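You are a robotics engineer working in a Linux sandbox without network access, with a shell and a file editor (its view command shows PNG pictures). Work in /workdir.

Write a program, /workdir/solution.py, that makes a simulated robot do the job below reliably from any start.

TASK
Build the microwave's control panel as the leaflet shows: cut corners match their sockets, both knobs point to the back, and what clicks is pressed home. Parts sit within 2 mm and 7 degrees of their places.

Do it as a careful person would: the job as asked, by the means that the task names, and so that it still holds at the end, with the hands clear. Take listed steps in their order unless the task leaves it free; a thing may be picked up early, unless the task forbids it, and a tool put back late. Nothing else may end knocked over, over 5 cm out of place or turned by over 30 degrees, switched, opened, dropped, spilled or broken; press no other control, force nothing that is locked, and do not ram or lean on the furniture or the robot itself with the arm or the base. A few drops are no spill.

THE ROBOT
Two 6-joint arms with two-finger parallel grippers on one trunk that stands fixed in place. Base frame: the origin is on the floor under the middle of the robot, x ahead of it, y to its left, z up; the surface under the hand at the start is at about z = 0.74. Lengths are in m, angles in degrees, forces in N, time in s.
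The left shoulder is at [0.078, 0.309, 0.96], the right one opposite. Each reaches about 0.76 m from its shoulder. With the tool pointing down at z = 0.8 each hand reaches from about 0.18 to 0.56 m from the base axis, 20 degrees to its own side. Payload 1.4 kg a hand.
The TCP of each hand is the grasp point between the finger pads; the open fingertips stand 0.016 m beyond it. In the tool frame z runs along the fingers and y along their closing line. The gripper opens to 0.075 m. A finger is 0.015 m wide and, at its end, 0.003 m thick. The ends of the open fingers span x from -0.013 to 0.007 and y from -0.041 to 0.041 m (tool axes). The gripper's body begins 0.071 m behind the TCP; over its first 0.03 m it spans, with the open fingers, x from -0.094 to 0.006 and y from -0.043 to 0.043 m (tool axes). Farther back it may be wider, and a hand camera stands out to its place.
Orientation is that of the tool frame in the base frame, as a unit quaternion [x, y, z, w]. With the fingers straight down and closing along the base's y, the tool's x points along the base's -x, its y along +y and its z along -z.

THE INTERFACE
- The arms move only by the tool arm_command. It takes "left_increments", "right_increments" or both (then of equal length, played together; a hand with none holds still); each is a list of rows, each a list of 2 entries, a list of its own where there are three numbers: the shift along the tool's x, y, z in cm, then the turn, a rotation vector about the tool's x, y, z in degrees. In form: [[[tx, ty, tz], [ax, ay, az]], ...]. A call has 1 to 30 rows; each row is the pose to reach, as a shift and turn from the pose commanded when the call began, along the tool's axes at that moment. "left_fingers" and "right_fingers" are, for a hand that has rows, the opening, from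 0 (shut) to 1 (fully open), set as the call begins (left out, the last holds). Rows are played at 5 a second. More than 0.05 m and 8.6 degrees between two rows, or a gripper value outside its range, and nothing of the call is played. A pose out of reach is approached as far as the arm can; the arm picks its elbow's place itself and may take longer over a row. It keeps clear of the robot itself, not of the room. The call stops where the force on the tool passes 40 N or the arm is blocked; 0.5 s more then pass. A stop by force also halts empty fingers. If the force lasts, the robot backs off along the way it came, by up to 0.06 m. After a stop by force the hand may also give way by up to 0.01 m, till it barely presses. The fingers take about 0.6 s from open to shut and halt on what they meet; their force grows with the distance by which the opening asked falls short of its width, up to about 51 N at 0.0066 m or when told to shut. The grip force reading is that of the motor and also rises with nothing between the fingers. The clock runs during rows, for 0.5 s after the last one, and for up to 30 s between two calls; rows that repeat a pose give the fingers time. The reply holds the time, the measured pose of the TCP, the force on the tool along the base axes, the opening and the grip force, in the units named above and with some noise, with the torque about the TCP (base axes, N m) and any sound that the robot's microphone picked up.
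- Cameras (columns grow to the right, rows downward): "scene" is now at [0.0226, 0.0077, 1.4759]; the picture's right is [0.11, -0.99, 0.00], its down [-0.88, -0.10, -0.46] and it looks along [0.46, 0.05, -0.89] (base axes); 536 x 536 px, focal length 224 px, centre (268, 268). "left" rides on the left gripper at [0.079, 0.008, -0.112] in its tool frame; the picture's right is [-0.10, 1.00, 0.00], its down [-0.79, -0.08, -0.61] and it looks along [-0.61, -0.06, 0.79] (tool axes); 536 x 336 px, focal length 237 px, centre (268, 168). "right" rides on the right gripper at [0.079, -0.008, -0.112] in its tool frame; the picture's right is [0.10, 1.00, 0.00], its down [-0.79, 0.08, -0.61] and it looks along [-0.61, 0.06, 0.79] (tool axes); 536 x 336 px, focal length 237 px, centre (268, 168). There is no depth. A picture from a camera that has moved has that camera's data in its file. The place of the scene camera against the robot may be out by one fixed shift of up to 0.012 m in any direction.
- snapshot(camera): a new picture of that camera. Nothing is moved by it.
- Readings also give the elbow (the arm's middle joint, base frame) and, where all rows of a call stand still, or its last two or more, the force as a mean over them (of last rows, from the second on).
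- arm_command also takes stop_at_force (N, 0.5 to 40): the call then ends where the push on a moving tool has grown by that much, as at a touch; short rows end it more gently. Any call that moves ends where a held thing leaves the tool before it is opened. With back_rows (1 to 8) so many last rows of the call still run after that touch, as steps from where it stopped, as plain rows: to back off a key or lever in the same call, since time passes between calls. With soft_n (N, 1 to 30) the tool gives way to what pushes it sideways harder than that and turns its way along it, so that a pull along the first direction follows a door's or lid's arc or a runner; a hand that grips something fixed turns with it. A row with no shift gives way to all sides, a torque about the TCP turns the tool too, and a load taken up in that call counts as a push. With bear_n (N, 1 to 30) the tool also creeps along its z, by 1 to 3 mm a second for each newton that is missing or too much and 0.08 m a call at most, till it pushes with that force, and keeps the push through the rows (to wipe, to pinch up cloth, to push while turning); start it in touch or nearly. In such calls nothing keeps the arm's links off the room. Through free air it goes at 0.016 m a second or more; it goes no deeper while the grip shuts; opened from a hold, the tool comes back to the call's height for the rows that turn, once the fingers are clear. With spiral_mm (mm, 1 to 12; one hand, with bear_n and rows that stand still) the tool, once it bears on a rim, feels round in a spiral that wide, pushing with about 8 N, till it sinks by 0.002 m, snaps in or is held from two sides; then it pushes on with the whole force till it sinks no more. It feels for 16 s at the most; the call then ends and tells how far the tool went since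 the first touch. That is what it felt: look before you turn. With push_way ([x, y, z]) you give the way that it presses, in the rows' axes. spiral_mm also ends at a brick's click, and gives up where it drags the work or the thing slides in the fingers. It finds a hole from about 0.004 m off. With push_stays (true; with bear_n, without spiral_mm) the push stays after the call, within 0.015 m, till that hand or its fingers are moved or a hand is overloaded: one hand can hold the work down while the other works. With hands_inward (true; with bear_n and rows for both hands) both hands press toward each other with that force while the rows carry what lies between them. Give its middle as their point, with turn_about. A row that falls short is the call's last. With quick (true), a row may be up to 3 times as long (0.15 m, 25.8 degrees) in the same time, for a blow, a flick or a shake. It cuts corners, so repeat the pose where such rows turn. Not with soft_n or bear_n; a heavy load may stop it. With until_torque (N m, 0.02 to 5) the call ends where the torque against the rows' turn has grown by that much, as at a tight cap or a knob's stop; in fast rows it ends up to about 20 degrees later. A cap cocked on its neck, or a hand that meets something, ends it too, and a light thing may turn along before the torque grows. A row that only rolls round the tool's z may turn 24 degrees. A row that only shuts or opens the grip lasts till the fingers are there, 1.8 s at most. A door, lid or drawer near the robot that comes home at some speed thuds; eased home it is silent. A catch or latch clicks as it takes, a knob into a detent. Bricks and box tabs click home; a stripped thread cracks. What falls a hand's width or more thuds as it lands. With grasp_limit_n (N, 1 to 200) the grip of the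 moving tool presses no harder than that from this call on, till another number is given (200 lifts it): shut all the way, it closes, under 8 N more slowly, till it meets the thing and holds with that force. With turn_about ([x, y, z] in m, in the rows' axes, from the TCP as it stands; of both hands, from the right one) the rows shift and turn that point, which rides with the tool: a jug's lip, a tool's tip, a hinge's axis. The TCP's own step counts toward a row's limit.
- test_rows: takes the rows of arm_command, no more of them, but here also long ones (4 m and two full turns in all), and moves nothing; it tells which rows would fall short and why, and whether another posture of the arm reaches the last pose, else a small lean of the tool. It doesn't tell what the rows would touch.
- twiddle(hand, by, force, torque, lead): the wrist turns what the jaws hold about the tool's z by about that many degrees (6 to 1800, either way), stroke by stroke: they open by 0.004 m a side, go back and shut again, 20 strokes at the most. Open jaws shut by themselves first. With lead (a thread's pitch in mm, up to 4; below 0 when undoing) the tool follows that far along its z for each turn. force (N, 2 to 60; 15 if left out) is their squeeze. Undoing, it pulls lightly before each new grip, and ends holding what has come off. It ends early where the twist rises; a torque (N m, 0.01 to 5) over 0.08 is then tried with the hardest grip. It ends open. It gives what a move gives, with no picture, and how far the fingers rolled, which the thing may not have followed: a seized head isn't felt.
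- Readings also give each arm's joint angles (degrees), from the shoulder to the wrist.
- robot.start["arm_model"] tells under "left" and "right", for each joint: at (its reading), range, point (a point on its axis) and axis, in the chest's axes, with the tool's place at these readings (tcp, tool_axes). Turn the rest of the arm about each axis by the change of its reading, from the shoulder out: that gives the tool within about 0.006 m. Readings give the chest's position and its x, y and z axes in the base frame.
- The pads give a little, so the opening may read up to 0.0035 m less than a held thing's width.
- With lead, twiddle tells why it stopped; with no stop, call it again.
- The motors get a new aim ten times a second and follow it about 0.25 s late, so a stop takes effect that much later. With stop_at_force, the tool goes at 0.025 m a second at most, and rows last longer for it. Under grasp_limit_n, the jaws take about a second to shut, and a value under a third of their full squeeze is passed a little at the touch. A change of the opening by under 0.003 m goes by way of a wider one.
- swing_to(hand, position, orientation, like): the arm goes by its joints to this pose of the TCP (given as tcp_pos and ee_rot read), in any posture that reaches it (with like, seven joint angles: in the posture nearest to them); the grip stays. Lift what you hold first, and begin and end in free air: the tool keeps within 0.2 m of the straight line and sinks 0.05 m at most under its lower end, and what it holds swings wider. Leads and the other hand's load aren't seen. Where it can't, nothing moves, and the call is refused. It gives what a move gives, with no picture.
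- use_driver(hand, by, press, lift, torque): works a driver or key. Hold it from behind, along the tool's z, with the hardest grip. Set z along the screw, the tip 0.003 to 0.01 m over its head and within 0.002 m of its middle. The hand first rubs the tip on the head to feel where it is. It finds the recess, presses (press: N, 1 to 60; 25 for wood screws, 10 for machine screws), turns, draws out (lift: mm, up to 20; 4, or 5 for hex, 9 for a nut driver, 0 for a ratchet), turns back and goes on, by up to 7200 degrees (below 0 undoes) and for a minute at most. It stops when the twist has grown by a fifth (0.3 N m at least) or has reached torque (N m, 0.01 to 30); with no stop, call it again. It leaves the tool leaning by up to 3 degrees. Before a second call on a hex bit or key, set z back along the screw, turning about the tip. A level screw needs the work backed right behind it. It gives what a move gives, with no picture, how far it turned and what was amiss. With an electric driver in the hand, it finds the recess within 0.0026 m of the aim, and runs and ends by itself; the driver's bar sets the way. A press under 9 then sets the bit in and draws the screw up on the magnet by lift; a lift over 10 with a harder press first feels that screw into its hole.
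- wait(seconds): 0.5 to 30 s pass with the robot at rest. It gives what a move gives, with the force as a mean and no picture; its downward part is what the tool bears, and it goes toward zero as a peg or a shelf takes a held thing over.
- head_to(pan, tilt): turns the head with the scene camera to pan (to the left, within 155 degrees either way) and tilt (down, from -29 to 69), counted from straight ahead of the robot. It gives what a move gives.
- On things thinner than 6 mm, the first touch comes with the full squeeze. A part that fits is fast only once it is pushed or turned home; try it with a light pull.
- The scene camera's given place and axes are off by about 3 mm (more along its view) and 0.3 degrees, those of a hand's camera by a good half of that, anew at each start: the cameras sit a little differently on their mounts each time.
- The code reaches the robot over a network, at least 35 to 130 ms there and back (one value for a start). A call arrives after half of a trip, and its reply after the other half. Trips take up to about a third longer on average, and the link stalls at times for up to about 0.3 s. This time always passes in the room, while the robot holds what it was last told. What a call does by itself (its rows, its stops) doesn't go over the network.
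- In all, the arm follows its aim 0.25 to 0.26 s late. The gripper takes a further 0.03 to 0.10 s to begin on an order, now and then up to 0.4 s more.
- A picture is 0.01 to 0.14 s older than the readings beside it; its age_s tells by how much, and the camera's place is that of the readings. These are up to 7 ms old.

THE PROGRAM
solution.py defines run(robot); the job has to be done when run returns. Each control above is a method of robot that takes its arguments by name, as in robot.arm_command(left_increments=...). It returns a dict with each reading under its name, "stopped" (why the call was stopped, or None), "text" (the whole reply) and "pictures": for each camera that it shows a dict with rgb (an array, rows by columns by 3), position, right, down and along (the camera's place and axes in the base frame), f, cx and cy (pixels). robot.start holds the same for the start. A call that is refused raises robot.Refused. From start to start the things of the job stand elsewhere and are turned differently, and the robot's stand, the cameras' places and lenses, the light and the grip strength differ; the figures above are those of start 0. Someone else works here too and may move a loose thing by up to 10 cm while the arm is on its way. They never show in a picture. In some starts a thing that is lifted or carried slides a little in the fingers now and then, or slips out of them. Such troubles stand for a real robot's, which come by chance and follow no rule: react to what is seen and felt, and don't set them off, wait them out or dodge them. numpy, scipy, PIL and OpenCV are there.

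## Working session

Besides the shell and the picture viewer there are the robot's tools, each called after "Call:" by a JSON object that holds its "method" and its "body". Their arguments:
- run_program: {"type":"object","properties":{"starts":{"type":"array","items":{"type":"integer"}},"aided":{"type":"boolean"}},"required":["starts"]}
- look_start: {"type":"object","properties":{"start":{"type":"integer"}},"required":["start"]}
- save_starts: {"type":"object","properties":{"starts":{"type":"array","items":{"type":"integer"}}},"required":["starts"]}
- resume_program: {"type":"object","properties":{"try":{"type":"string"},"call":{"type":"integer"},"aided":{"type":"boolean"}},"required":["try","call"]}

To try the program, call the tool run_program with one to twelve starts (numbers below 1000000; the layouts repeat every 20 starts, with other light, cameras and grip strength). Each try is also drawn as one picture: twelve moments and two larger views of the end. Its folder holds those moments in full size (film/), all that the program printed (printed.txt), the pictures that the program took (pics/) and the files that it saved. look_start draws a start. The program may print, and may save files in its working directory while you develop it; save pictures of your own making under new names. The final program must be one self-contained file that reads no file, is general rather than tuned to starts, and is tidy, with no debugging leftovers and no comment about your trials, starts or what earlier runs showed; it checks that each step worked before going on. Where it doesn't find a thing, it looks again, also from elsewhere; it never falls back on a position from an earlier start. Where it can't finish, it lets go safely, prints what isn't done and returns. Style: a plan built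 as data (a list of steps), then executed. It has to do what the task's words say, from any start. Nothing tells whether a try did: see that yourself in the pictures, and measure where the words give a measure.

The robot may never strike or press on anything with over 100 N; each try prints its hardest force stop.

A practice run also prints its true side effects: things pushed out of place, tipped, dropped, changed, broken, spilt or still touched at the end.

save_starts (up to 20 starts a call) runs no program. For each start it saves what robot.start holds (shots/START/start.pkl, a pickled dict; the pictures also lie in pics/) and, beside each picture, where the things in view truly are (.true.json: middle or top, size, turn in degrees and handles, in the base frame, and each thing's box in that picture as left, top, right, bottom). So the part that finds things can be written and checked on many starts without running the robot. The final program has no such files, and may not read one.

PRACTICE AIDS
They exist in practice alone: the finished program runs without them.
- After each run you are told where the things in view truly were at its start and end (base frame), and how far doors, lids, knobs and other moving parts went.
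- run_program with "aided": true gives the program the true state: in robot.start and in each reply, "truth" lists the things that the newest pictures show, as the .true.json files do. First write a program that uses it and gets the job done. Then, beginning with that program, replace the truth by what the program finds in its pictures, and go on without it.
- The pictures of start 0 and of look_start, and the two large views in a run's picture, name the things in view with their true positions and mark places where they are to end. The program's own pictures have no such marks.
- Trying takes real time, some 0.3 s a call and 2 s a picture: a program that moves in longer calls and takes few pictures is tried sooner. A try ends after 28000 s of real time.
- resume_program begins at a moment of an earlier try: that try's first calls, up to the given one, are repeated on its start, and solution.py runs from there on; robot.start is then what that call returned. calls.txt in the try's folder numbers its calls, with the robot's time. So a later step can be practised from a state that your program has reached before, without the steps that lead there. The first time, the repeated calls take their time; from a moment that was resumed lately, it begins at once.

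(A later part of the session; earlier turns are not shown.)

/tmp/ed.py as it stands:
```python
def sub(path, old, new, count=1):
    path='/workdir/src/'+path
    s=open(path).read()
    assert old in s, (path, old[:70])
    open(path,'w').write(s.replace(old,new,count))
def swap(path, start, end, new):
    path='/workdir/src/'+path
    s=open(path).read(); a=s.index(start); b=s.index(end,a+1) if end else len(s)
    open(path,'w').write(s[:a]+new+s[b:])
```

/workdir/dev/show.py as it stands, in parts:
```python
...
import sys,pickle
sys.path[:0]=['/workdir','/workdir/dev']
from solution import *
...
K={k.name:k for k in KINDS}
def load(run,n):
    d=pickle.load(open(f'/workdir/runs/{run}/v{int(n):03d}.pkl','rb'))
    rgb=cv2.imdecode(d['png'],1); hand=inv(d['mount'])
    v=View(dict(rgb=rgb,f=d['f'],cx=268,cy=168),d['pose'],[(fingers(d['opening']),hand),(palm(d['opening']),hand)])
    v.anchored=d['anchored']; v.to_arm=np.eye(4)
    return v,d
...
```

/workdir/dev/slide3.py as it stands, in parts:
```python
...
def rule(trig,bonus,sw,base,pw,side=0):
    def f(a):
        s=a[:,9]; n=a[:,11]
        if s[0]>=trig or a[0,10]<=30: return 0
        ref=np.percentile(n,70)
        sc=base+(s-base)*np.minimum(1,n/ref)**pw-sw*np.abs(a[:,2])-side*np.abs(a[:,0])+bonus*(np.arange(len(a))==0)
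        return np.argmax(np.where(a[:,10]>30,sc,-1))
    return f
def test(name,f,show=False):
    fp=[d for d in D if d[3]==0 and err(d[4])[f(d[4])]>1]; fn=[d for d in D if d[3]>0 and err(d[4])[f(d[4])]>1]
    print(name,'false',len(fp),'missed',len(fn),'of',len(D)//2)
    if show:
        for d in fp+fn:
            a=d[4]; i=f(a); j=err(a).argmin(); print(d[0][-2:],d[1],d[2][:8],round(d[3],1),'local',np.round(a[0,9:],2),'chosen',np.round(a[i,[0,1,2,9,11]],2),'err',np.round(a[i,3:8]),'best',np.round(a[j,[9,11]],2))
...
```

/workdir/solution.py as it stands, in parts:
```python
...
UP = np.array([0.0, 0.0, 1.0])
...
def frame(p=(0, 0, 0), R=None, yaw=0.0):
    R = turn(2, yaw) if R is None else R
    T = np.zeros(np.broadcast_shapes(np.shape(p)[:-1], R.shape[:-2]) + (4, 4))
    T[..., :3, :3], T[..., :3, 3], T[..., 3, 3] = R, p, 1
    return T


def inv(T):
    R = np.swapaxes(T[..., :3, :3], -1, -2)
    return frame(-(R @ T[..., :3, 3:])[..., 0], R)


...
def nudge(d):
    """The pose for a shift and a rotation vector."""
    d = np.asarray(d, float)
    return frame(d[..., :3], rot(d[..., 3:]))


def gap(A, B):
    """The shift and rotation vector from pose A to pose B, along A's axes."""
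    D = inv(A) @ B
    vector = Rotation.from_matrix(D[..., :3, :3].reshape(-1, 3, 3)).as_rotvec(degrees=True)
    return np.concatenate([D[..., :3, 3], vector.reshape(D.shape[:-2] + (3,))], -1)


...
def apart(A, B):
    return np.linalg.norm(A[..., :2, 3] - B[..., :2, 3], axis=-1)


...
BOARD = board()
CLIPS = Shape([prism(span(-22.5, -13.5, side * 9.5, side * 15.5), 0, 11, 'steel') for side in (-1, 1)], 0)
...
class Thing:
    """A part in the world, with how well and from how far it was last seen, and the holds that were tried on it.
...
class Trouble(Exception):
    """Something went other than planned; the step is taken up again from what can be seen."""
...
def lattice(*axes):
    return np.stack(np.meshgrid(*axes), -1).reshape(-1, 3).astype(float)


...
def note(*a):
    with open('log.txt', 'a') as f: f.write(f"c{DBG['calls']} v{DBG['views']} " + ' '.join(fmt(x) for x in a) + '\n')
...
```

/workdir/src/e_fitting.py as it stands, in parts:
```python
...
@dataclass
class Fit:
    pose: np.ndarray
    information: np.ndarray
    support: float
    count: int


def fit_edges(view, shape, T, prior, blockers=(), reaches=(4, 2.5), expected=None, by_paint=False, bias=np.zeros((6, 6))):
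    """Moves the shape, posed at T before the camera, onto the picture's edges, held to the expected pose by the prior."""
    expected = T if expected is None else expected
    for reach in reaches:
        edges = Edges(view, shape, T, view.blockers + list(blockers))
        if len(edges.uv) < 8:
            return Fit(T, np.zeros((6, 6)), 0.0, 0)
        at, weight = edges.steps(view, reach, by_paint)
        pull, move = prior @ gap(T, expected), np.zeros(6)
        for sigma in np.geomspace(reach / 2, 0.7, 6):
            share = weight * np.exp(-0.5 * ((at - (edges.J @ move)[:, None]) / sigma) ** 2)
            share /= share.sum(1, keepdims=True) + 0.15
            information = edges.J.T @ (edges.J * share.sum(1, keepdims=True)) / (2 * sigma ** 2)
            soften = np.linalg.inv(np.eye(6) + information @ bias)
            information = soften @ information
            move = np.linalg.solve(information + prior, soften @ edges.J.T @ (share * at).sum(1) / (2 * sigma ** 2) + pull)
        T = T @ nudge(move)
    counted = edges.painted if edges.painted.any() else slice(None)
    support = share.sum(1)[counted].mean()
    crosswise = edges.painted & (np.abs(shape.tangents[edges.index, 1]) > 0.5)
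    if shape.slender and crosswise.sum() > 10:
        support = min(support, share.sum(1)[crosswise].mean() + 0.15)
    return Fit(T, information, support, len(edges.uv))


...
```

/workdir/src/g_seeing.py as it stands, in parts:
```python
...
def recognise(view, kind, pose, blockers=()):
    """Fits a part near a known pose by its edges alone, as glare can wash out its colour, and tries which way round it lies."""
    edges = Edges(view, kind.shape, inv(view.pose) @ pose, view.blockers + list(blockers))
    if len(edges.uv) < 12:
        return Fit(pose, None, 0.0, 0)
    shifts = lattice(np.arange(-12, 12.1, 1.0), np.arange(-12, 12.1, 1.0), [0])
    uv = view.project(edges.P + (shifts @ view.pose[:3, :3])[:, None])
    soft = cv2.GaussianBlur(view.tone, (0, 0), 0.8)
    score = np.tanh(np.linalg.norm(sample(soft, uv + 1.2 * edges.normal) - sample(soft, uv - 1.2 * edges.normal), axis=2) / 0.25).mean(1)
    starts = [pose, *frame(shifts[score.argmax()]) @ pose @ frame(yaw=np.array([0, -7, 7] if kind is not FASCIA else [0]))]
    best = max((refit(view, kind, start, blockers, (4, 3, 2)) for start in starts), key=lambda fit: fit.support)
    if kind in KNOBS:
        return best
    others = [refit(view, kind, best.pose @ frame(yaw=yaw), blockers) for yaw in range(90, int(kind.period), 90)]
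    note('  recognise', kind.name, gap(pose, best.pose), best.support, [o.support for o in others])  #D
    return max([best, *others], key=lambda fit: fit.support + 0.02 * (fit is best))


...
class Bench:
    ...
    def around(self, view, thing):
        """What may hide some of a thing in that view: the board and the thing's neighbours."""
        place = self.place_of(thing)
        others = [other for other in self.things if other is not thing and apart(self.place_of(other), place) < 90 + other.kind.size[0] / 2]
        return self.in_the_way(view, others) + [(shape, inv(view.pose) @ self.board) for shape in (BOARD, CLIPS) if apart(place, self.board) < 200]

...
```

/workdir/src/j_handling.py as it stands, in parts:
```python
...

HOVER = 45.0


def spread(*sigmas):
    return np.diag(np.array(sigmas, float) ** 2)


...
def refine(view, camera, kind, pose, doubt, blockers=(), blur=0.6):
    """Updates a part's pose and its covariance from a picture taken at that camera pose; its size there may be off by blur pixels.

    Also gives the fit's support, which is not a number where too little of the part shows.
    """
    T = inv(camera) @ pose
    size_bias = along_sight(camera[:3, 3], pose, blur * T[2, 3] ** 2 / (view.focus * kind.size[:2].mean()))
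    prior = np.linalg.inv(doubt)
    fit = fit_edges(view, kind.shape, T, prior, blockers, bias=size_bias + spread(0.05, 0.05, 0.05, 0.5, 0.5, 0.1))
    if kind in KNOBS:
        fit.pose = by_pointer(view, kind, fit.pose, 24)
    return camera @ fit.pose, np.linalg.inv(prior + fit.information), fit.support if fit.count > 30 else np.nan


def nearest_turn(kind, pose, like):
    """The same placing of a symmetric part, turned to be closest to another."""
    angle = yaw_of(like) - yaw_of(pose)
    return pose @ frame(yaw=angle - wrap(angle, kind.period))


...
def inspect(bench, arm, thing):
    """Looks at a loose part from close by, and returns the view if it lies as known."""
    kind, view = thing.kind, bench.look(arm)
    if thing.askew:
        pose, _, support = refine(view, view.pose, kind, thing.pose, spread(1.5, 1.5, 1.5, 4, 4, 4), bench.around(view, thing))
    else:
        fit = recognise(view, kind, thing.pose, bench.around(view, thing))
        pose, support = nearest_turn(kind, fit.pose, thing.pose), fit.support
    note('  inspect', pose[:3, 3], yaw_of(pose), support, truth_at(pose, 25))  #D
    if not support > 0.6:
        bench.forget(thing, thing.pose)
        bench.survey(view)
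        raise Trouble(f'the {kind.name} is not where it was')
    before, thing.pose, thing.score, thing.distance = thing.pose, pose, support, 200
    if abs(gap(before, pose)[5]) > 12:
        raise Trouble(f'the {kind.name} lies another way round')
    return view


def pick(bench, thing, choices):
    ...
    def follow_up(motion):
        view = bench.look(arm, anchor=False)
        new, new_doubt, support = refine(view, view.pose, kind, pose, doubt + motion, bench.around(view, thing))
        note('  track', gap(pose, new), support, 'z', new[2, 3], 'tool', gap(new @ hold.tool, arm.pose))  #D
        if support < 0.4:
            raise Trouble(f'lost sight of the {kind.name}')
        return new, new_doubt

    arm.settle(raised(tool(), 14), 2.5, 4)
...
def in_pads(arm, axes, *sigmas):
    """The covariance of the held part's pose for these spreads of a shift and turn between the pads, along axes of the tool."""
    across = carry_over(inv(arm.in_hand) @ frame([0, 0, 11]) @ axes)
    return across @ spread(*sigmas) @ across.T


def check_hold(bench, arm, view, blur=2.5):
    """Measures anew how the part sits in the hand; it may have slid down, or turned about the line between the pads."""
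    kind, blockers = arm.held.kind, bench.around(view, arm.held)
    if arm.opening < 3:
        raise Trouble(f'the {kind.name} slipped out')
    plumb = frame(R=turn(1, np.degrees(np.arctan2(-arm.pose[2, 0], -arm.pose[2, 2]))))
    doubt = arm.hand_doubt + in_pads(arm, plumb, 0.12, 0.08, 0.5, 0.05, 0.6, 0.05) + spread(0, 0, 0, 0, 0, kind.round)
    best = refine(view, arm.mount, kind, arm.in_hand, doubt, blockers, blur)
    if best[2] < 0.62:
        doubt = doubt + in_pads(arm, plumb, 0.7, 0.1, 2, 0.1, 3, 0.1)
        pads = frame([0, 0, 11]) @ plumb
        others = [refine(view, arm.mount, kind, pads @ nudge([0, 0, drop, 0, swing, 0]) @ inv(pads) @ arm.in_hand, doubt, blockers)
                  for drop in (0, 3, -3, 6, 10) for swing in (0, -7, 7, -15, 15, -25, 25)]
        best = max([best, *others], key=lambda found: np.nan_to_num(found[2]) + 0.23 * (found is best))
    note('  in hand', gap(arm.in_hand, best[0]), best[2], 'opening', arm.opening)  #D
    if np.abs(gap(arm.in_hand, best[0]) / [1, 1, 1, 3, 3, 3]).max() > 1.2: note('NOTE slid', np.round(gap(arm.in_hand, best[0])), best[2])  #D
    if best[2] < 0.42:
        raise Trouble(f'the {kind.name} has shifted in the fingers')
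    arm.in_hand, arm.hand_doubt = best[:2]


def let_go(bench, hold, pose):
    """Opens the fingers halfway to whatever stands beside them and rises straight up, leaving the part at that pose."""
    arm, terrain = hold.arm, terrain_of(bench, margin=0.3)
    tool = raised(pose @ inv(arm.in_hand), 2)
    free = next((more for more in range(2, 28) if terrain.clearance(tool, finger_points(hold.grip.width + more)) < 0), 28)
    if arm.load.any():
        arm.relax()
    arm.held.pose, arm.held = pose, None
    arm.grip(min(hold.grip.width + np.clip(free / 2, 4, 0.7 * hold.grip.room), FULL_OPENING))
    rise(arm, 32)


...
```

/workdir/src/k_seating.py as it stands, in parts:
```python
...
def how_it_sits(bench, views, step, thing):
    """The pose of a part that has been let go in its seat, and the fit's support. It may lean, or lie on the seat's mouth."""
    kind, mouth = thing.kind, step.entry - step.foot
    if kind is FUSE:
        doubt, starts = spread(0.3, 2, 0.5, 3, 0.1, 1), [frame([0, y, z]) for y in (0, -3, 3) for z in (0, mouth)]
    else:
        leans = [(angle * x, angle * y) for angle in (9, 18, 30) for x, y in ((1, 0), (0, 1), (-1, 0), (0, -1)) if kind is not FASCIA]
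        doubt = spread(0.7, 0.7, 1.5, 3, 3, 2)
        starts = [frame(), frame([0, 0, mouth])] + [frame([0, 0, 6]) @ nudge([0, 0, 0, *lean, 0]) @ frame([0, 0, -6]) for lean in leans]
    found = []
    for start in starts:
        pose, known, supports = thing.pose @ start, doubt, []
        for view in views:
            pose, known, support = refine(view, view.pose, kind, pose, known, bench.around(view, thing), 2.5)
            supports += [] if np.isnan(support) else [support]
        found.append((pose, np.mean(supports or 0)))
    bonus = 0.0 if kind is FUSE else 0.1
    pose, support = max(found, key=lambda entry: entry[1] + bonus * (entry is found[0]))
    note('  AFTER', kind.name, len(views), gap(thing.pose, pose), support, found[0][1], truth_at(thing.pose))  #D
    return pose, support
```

```bash
cd /workdir; python3 - <<'EOF'
import sys; sys.path.insert(0,'dev')
from slide3 import *
test('x',rule(0.78,0.08,0.015,0.4,1,0.05),True)
EOF
```

```text
x false 5 missed 23 of 328
t5 155 stop key 0 local [ 0.57 64.   20.  ] chosen [-0.06  2.74  0.76  0.76 18.  ] err [ 0.  0. -3.  0. -1.] best [ 0.7 19. ]
t8 143 start ke 0 local [  0.64 110.    28.  ] chosen [-0.07  6.47  0.93  0.75 39.  ] err [ 1.  0. -6.  0. -1.] best [ 0.64 28.  ]
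12 140 start ke 0 local [ 0.63 71.   17.  ] chosen [-0.18  7.29 -0.48  0.72 25.  ] err [ 0. -0. -7. -0. -0.] best [ 0.63 17.  ]
t2 130 start ke 0 local [ 0.72 70.   18.  ] chosen [ 0.24 12.56  0.11  0.86 20.  ] err [  0.  -0. -13.  -0.  -0.] best [ 0.72 18.  ]
11 144 start ke 0 local [  0.67 105.    25.  ] chosen [ 0.61 11.3  -2.83  0.74 51.  ] err [ -1.   0. -11.  -0.  -3.] best [ 0.67 25.  ]
t5 138 start ke 3.4 local [  0.46 136.    57.  ] chosen [ 4.0e-02  6.8e+00 -5.0e-01  7.3e-01  7.6e+01] err [ 0. -0. -3. -0. -0.] best [ 0.75 65.  ]
t5 139 start ke 4.6 local [  0.56 102.    26.  ] chosen [-0.39  7.74  2.26  0.73 29.  ] err [-1. -0. -3. -0.  2.] best [ 0.67 28.  ]
t8 99 selector 3.9 local [  0.74 144.   109.  ] chosen [  0.     0.11   1.04   0.74 109.  ] err [-0.  0.  4.  0.  1.] best [  0.78 106.  ]
t8 143 start ke 7.0 local [  0.51 113.    39.  ] chosen [2.000e-02 1.315e+01 1.290e+00 7.200e-01 3.900e+01] err [ 1.  0. -6.  0. -1.] best [ 0.64 27.  ]
t8 146 start ke 5.9 local [  0.43 103.    23.  ] chosen [ 0.54 13.16 -0.03  0.63 30.  ] err [ 1. -0. -7.  0.  0.] best [ 0.65 22.  ]
t8 157 stop key 6.0 local [ 0.75 73.   25.  ] chosen [ 0.03 -0.03  0.71  0.75 25.  ] err [-0.  0.  6. -0.  1.] best [ 0.81 24.  ]
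10 48 fuse 6.4 local [ 0.82 97.   97.  ] chosen [-4.0e-02 -1.6e-01 -1.0e-02  8.2e-01  9.7e+01] err [-0. -0.  7.  0.  0.] best [ 0.86 99.  ]
10 51 fuse 5.2 local [ 0.77 98.   98.  ] chosen [-1.80e-01 -1.45e+00 -1.00e-02  7.70e-01  9.80e+01] err [-0.  0.  7. -0.  0.] best [ 0.84 86.  ]
10 52 fuse 7.5 local [ 0.77 98.   98.  ] chosen [7.0e-02 5.7e-01 1.0e-02 7.7e-01 9.8e+01] err [ 0.  0.  7. -0. -0.] best [ 0.83 88.  ]
10 136 microswi 6.0 local [ 0.46 97.   72.  ] chosen [-0.14  5.35  7.24  0.76 80.  ] err [ 1.  0.  0. -0. -7.] best [ 0.62 76.  ]
10 153 start ke 8.3 local [  0.68 115.    43.  ] chosen [-0.1  -0.53  0.26  0.68 43.  ] err [-0. -0.  9.  0. -0.] best [ 0.68 52.  ]
10 155 start ke 6.0 local [  0.66 117.    44.  ] chosen [-0.42 -1.7   0.33  0.66 44.  ] err [-0.  0.  8. -0. -0.] best [ 0.7 33. ]
10 156 start ke 5.7 local [  0.65 111.    44.  ] chosen [-0.37 -1.71 -0.09  0.65 44.  ] err [-1. -0.  7.  0.  0.] best [ 0.82 36.  ]
10 157 start ke 9.0 local [  0.66 117.    44.  ] chosen [ 0.07  0.47 -0.3   0.66 44.  ] err [-1. -1.  8.  0.  0.] best [ 0.63 31.  ]
12 149 stop key 3.2 local [ 0.79 97.   27.  ] chosen [ 0.12  0.53  0.5   0.79 27.  ] err [ 0. -0.  3. -0. -1.] best [ 0.7 29. ]
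t0 49 fuse 8.4 local [ 0.73 96.   97.  ] chosen [ 2.30e-01  1.67e+00 -5.00e-02  7.30e-01  9.70e+01] err [ 0.  0.  7. -0.  0.] best [ 0.85 84.  ]
t0 155 stop key 5.5 local [  0.74 109.    30.  ] chosen [ 0.0e+00 -1.1e-01  2.0e-02  7.4e-01  3.0e+01] err [-0.  0.  6.  0.  0.] best [ 0.85 30.  ]
t2 129 start ke 4.6 local [  0.6 105.   29. ] chosen [-0.43 -3.47 -4.13  0.81 37.  ] err [-2. -0.  8.  0.  4.] best [ 0.74 30.  ]
t2 130 start ke 6.2 local [ 0.68 93.   23.  ] chosen [ 2.0e-02  2.0e-02 -6.0e-02  6.8e-01  2.3e+01] err [-0. -0.  6. -0.  0.] best [ 0.75 18.  ]
t4 49 fuse 3.4 local [ 0.7 96.  96. ] chosen [-1.5e-01 -9.1e-01 -3.0e-02  7.0e-01  9.6e+01] err [-0. -0.  4. -0.  0.] best [ 0.78 91.  ]
t4 50 fuse 5.7 local [ 0.57 96.   96.  ] chosen [-3.00e-02  3.65e+00 -1.00e-02  8.00e-01  9.60e+01] err [-0.  0.  2. -0.  0.] best [  0.78 102.  ]
t4 158 stop key 8.0 local [  0.72 117.    36.  ] chosen [-0.04 -0.28  0.66  0.72 36.  ] err [ 0.  0.  8. -0. -1.] best [ 0.81 38.  ]
11 144 start ke 2.8 local [  0.63 104.    25.  ] chosen [-0.13 -4.86 -0.51  0.78 39.  ] err [ 1. -0.  8. -0. -1.] best [ 0.67 25.  ]
```

```bash
cd /workdir; python3 - <<'EOF'
import sys; sys.path.insert(0,'dev')
from slide3 import *
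def rule2(trig,bonus,sw,k,dp=0,up=0):
    def f(a):
        s=a[:,9]; n=a[:,11]
        if s[0]>=trig or a[0,10]<=30: return 0
        sc=(s-0.4)*n/(n+k)-sw*np.abs(a[:,2])-0.04*np.abs(a[:,0])+bonus*(np.arange(len(a))==0)-dp*np.maximum(0,a[:,1]-8)-up*np.maximum(0,-a[:,1])
        return np.argmax(np.where(a[:,10]>30,sc,-1))
    return f
for trig in (0.7,0.78,1):
  for k in (20,50):
    for bonus in (0.03,0.05,0.08):
        test((trig,k,bonus),rule2(trig,bonus,0.012,k,0.03,0.01))
EOF
```

```text
(0.7, 20, 0.03) false 3 missed 21 of 328
(0.7, 20, 0.05) false 3 missed 22 of 328
(0.7, 20, 0.08) false 2 missed 27 of 328
(0.7, 50, 0.03) false 3 missed 23 of 328
(0.7, 50, 0.05) false 1 missed 25 of 328
(0.7, 50, 0.08) false 0 missed 35 of 328
(0.78, 20, 0.03) false 3 missed 11 of 328
(0.78, 20, 0.05) false 3 missed 15 of 328
(0.78, 20, 0.08) false 2 missed 24 of 328
(0.78, 50, 0.03) false 3 missed 15 of 328
(0.78, 50, 0.05) false 1 missed 20 of 328
(0.78, 50, 0.08) false 0 missed 32 of 328
(1, 20, 0.03) false 3 missed 10 of 328
(1, 20, 0.05) false 3 missed 15 of 328
(1, 20, 0.08) false 2 missed 24 of 328
(1, 50, 0.03) false 3 missed 14 of 328
(1, 50, 0.05) false 1 missed 20 of 328
(1, 50, 0.08) false 0 missed 32 of 328
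```

```bash
cd /workdir; cat > /tmp/e.py <<'EOF'
import sys; sys.path.insert(0,'/workdir/dev')
from ed import *
sub('e_fitting.py','''class Fit:
    pose: np.ndarray
    information: np.ndarray
    support: float
    count: int
''','''class Fit:
    """A fitted pose. Its support is the share of the edges that are found; its evidence also weighs how many of them show."""
    pose: np.ndarray
    information: np.ndarray
    support: float = 0.0
    count: int = 0
    evidence: float = 0.0

    @property
    def doubt(self):
        return np.linalg.inv(self.information)
''')
sub('e_fitting.py','return Fit(T, np.zeros((6, 6)), 0.0, 0)','return Fit(T, np.zeros((6, 6)))')
sub('e_fitting.py','return Fit(T, information, support, len(edges.uv))','return Fit(T, information, support, len(edges.uv), (support - 0.4) * (1 - 30 / (edges.painted.sum() + 30)))')
sub('g_seeing.py','return Fit(pose, None, 0.0, 0)','return Fit(pose, None)')
sub('j_handling.py','''    """Updates a part's pose and its covariance from a picture taken at that camera pose; its size there may be off by blur pixels.

    Also gives the fit's support, which is not a number where too little of the part shows.
''','''    """Updates a part's pose of that covariance from a picture taken at that camera pose; its size there may be off by blur pixels.

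    The fit's support is not a number where too little of the part shows.
''')
sub('j_handling.py','''    return camera @ fit.pose, np.linalg.inv(prior + fit.information), fit.support if fit.count > 30 else np.nan''','''    return Fit(camera @ fit.pose, prior + fit.information, fit.support if fit.count > 30 else np.nan, fit.count, fit.evidence)''')
sub('j_handling.py','''        pose, _, support = refine(view, view.pose, kind, thing.pose, spread(1.5, 1.5, 1.5, 4, 4, 4), bench.around(view, thing))
    else:
        fit = recognise(view, kind, thing.pose, bench.around(view, thing))
        pose, support = nearest_turn(kind, fit.pose, thing.pose), fit.support
''','''        fit = refine(view, view.pose, kind, thing.pose, spread(1.5, 1.5, 1.5, 4, 4, 4), bench.around(view, thing))
    else:
        fit = recognise(view, kind, thing.pose, bench.around(view, thing))
    pose, support = nearest_turn(kind, fit.pose, thing.pose), fit.support
''')
sub('j_handling.py','''        new, new_doubt, support = refine(view, view.pose, kind, pose, doubt + motion, bench.around(view, thing))
        note('  track', gap(pose, new), support, 'z', new[2, 3], 'tool', gap(new @ hold.tool, arm.pose))  #D
        if support < 0.4:
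            raise Trouble(f'lost sight of the {kind.name}')
        return new, new_doubt
''','''        fit = refine(view, view.pose, kind, pose, doubt + motion, bench.around(view, thing))
        note('  track', gap(pose, fit.pose), fit.support, 'z', fit.pose[2, 3], 'tool', gap(fit.pose @ hold.tool, arm.pose))  #D
        if fit.support < 0.4:
            raise Trouble(f'lost sight of the {kind.name}')
        return fit.pose, fit.doubt
''')
swap('j_handling.py','''    best = refine(view, arm.mount, kind, arm.in_hand, doubt, blockers, blur)''','def let_go(','''    best = refine(view, arm.mount, kind, arm.in_hand, doubt, blockers, blur)
    if best.support < 0.78:
        doubt, pads = doubt + in_pads(arm, plumb, 0.7, 0.1, 2, 0.1, 3, 0.1), frame([0, 0, 11]) @ plumb

        def plausibility(fit):
            aside, _, drop, _, swing, _ = gap(inv(fit.pose) @ pads, inv(arm.in_hand) @ pads)
            return fit.evidence - 0.012 * abs(swing) - 0.04 * abs(aside) - 0.03 * max(0, drop - 8) - 0.01 * max(0, -drop)

        others = [refine(view, arm.mount, kind, pads @ nudge([aside, 0, drop, 0, swing, 0]) @ inv(pads) @ arm.in_hand, doubt, blockers)
                  for aside, drop, swing in SLIDES]
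        best = max([best] + [fit for fit in others if fit.support > 0], key=lambda fit: plausibility(fit) + 0.05 * (fit is best))
    note('  in hand', gap(arm.in_hand, best.pose), best.support, 'opening', arm.opening)  #D
    if np.abs(gap(arm.in_hand, best.pose) / [1, 1, 1, 3, 3, 3]).max() > 1.6: note('NOTE slid', np.round(gap(arm.in_hand, best.pose)).astype(int).tolist(), best.support)  #D
    if best.support < 0.42:
        raise Trouble(f'the {kind.name} has shifted in the fingers')
    arm.in_hand, arm.hand_doubt = best.pose, best.doubt


''')
sub('j_handling.py','''HOVER = 45.0
''','''HOVER = 45.0
SLIDES = np.vstack([lattice([0], [0, 4, 8], [-18, -8, 8, 18]), lattice([0], [-3, 0, 3, 6, 9, 12], [0]), lattice([-2.5, 2.5], [0], [0])])
''')
sub('k_seating.py','''            pose, known, support = refine(view, view.pose, kind, pose, known, bench.around(view, thing), 2.5)
            supports += [] if np.isnan(support) else [support]
''','''            fit = refine(view, view.pose, kind, pose, known, bench.around(view, thing), 2.5)
            pose, known = fit.pose, fit.doubt
            supports += [] if np.isnan(fit.support) else [fit.support]
''')
EOF
python3 /tmp/e.py; ./build.sh dev/x_full.py; cat > dev/ckhold.py <<'EOF'
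"""ckhold.py RUN.. : run check_hold offline on held views, with and without a synthetic slide"""
import sys,glob,os
sys.path[:0]=['/workdir','/workdir/dev']
from show import *
import solution; os.chdir('/tmp')
class A: pass
rng=np.random.default_rng(0); res=[]
for r in sys.argv[1:]:
    prev=None
    for f in sorted(glob.glob(f'/workdir/runs/{r}/v*.pkl')):
        n=int(f[-7:-4]); v,d=load(r,n)
        if not d['held']: prev=None; continue
        first=prev is None; prev=d
        if first or (rng.random()<0.6 and d['held'][0]!='fascia'): continue
        ih=d['held'][1]; pose=v.pose@inv(d['mount']); part=pose@ih
        bl=[(s,inv(v.pose)@d['board']) for s in (BOARD,CLIPS)]+[(K[k].shape,inv(v.pose)@T) for k,T,ft in d['things'] if apart(T,part)<90+K[k].size[0]/2 and not (k==d['held'][0] and apart(T,part)<12 and not ft)]
        b=A(); b.around=lambda *a: bl; down=pose[:3,:3].T@-UP
        for s in (0,rng.uniform(2,8)):
            a=A(); a.held=Thing(K[d['held'][0]],part); a.opening=d['opening']; a.pose=pose; a.mount=d['mount']; a.in_hand=frame(-s*down)@ih; a.hand_doubt=spread(.3,.15,.4,.2,.5,.2)
            try: check_hold(b,a,v); g=gap(ih,a.in_hand)
            except Trouble as t: g=np.full(6,99.)
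            bad=np.linalg.norm(g[:3])>2 or np.linalg.norm(g[3:5])>6; res.append((s>0,bad))
            if bad: print(r,n,d['held'][0],round(s,1),np.round(g))
res=np.array(res); print(len(res)//2,'false',(res[:,1]&~res[:,0]).sum(),'missed',(res[:,1]&res[:,0]).sum())
EOF
export OMP_NUM_THREADS=1; (python3 dev/ckhold.py 029_start5 029_start8 029_start10 & python3 dev/ckhold.py 029_start2 029_start4 029_start11; wait)
```

```text
029_start5 132 start keycap 0 [ 3. -0.  0. -0. -7. -0.]
029_start5 155 stop keycap 0 [ 0.  0. -3. -0. -1. -0.]
029_start5 155 stop keycap 7.6 [-0. -0.  7.  0.  0. -0.]
029_start8 145 start keycap 3.9 [-0. -0.  3.  0.  1.  0.]
029_start8 157 stop keycap 3.5 [-0.  0.  3. -0. -1. -0.]
029_start8 178 fascia 0 [-0.  0. -2. -0.  3.  0.]
029_start8 178 fascia 5.5 [-0.  0. -2. -0.  3.  0.]
029_start10 52 fuse 4.8 [-0. -0.  7.  0. -0.  0.]
029_start10 53 fuse 6.6 [-0.  0.  7. -0. -0. -0.]
029_start10 154 start keycap 7.8 [-1.  0.  8.  0. -0. -0.]
029_start10 156 start keycap 7.5 [-1. -0.  8.  0.  0.  0.]
109 false 3 missed 8
029_start4 50 fuse 2.2 [ 0.  0.  2. -0.  0. -0.]
029_start4 53 fuse 2.1 [-0. -0.  3.  0.  0.  0.]
029_start4 55 fuse 2.4 [-0.  0.  2.  0.  0.  0.]
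029_start4 158 stop keycap 7.8 [ 0. -0.  8.  0. -0. -0.]
029_start4 182 fascia 0 [-0. -0. -7.  0.  0. -0.]
029_start4 182 fascia 3.2 [-0.  0. -7.  0. -0. -0.]
029_start11 153 stop keycap 7.1 [ 1. -1.  7.  0.  0. -0.]
104 false 1 missed 6
```

```bash
cd /workdir; cp -r src src_030
```

```text
(no output)
```

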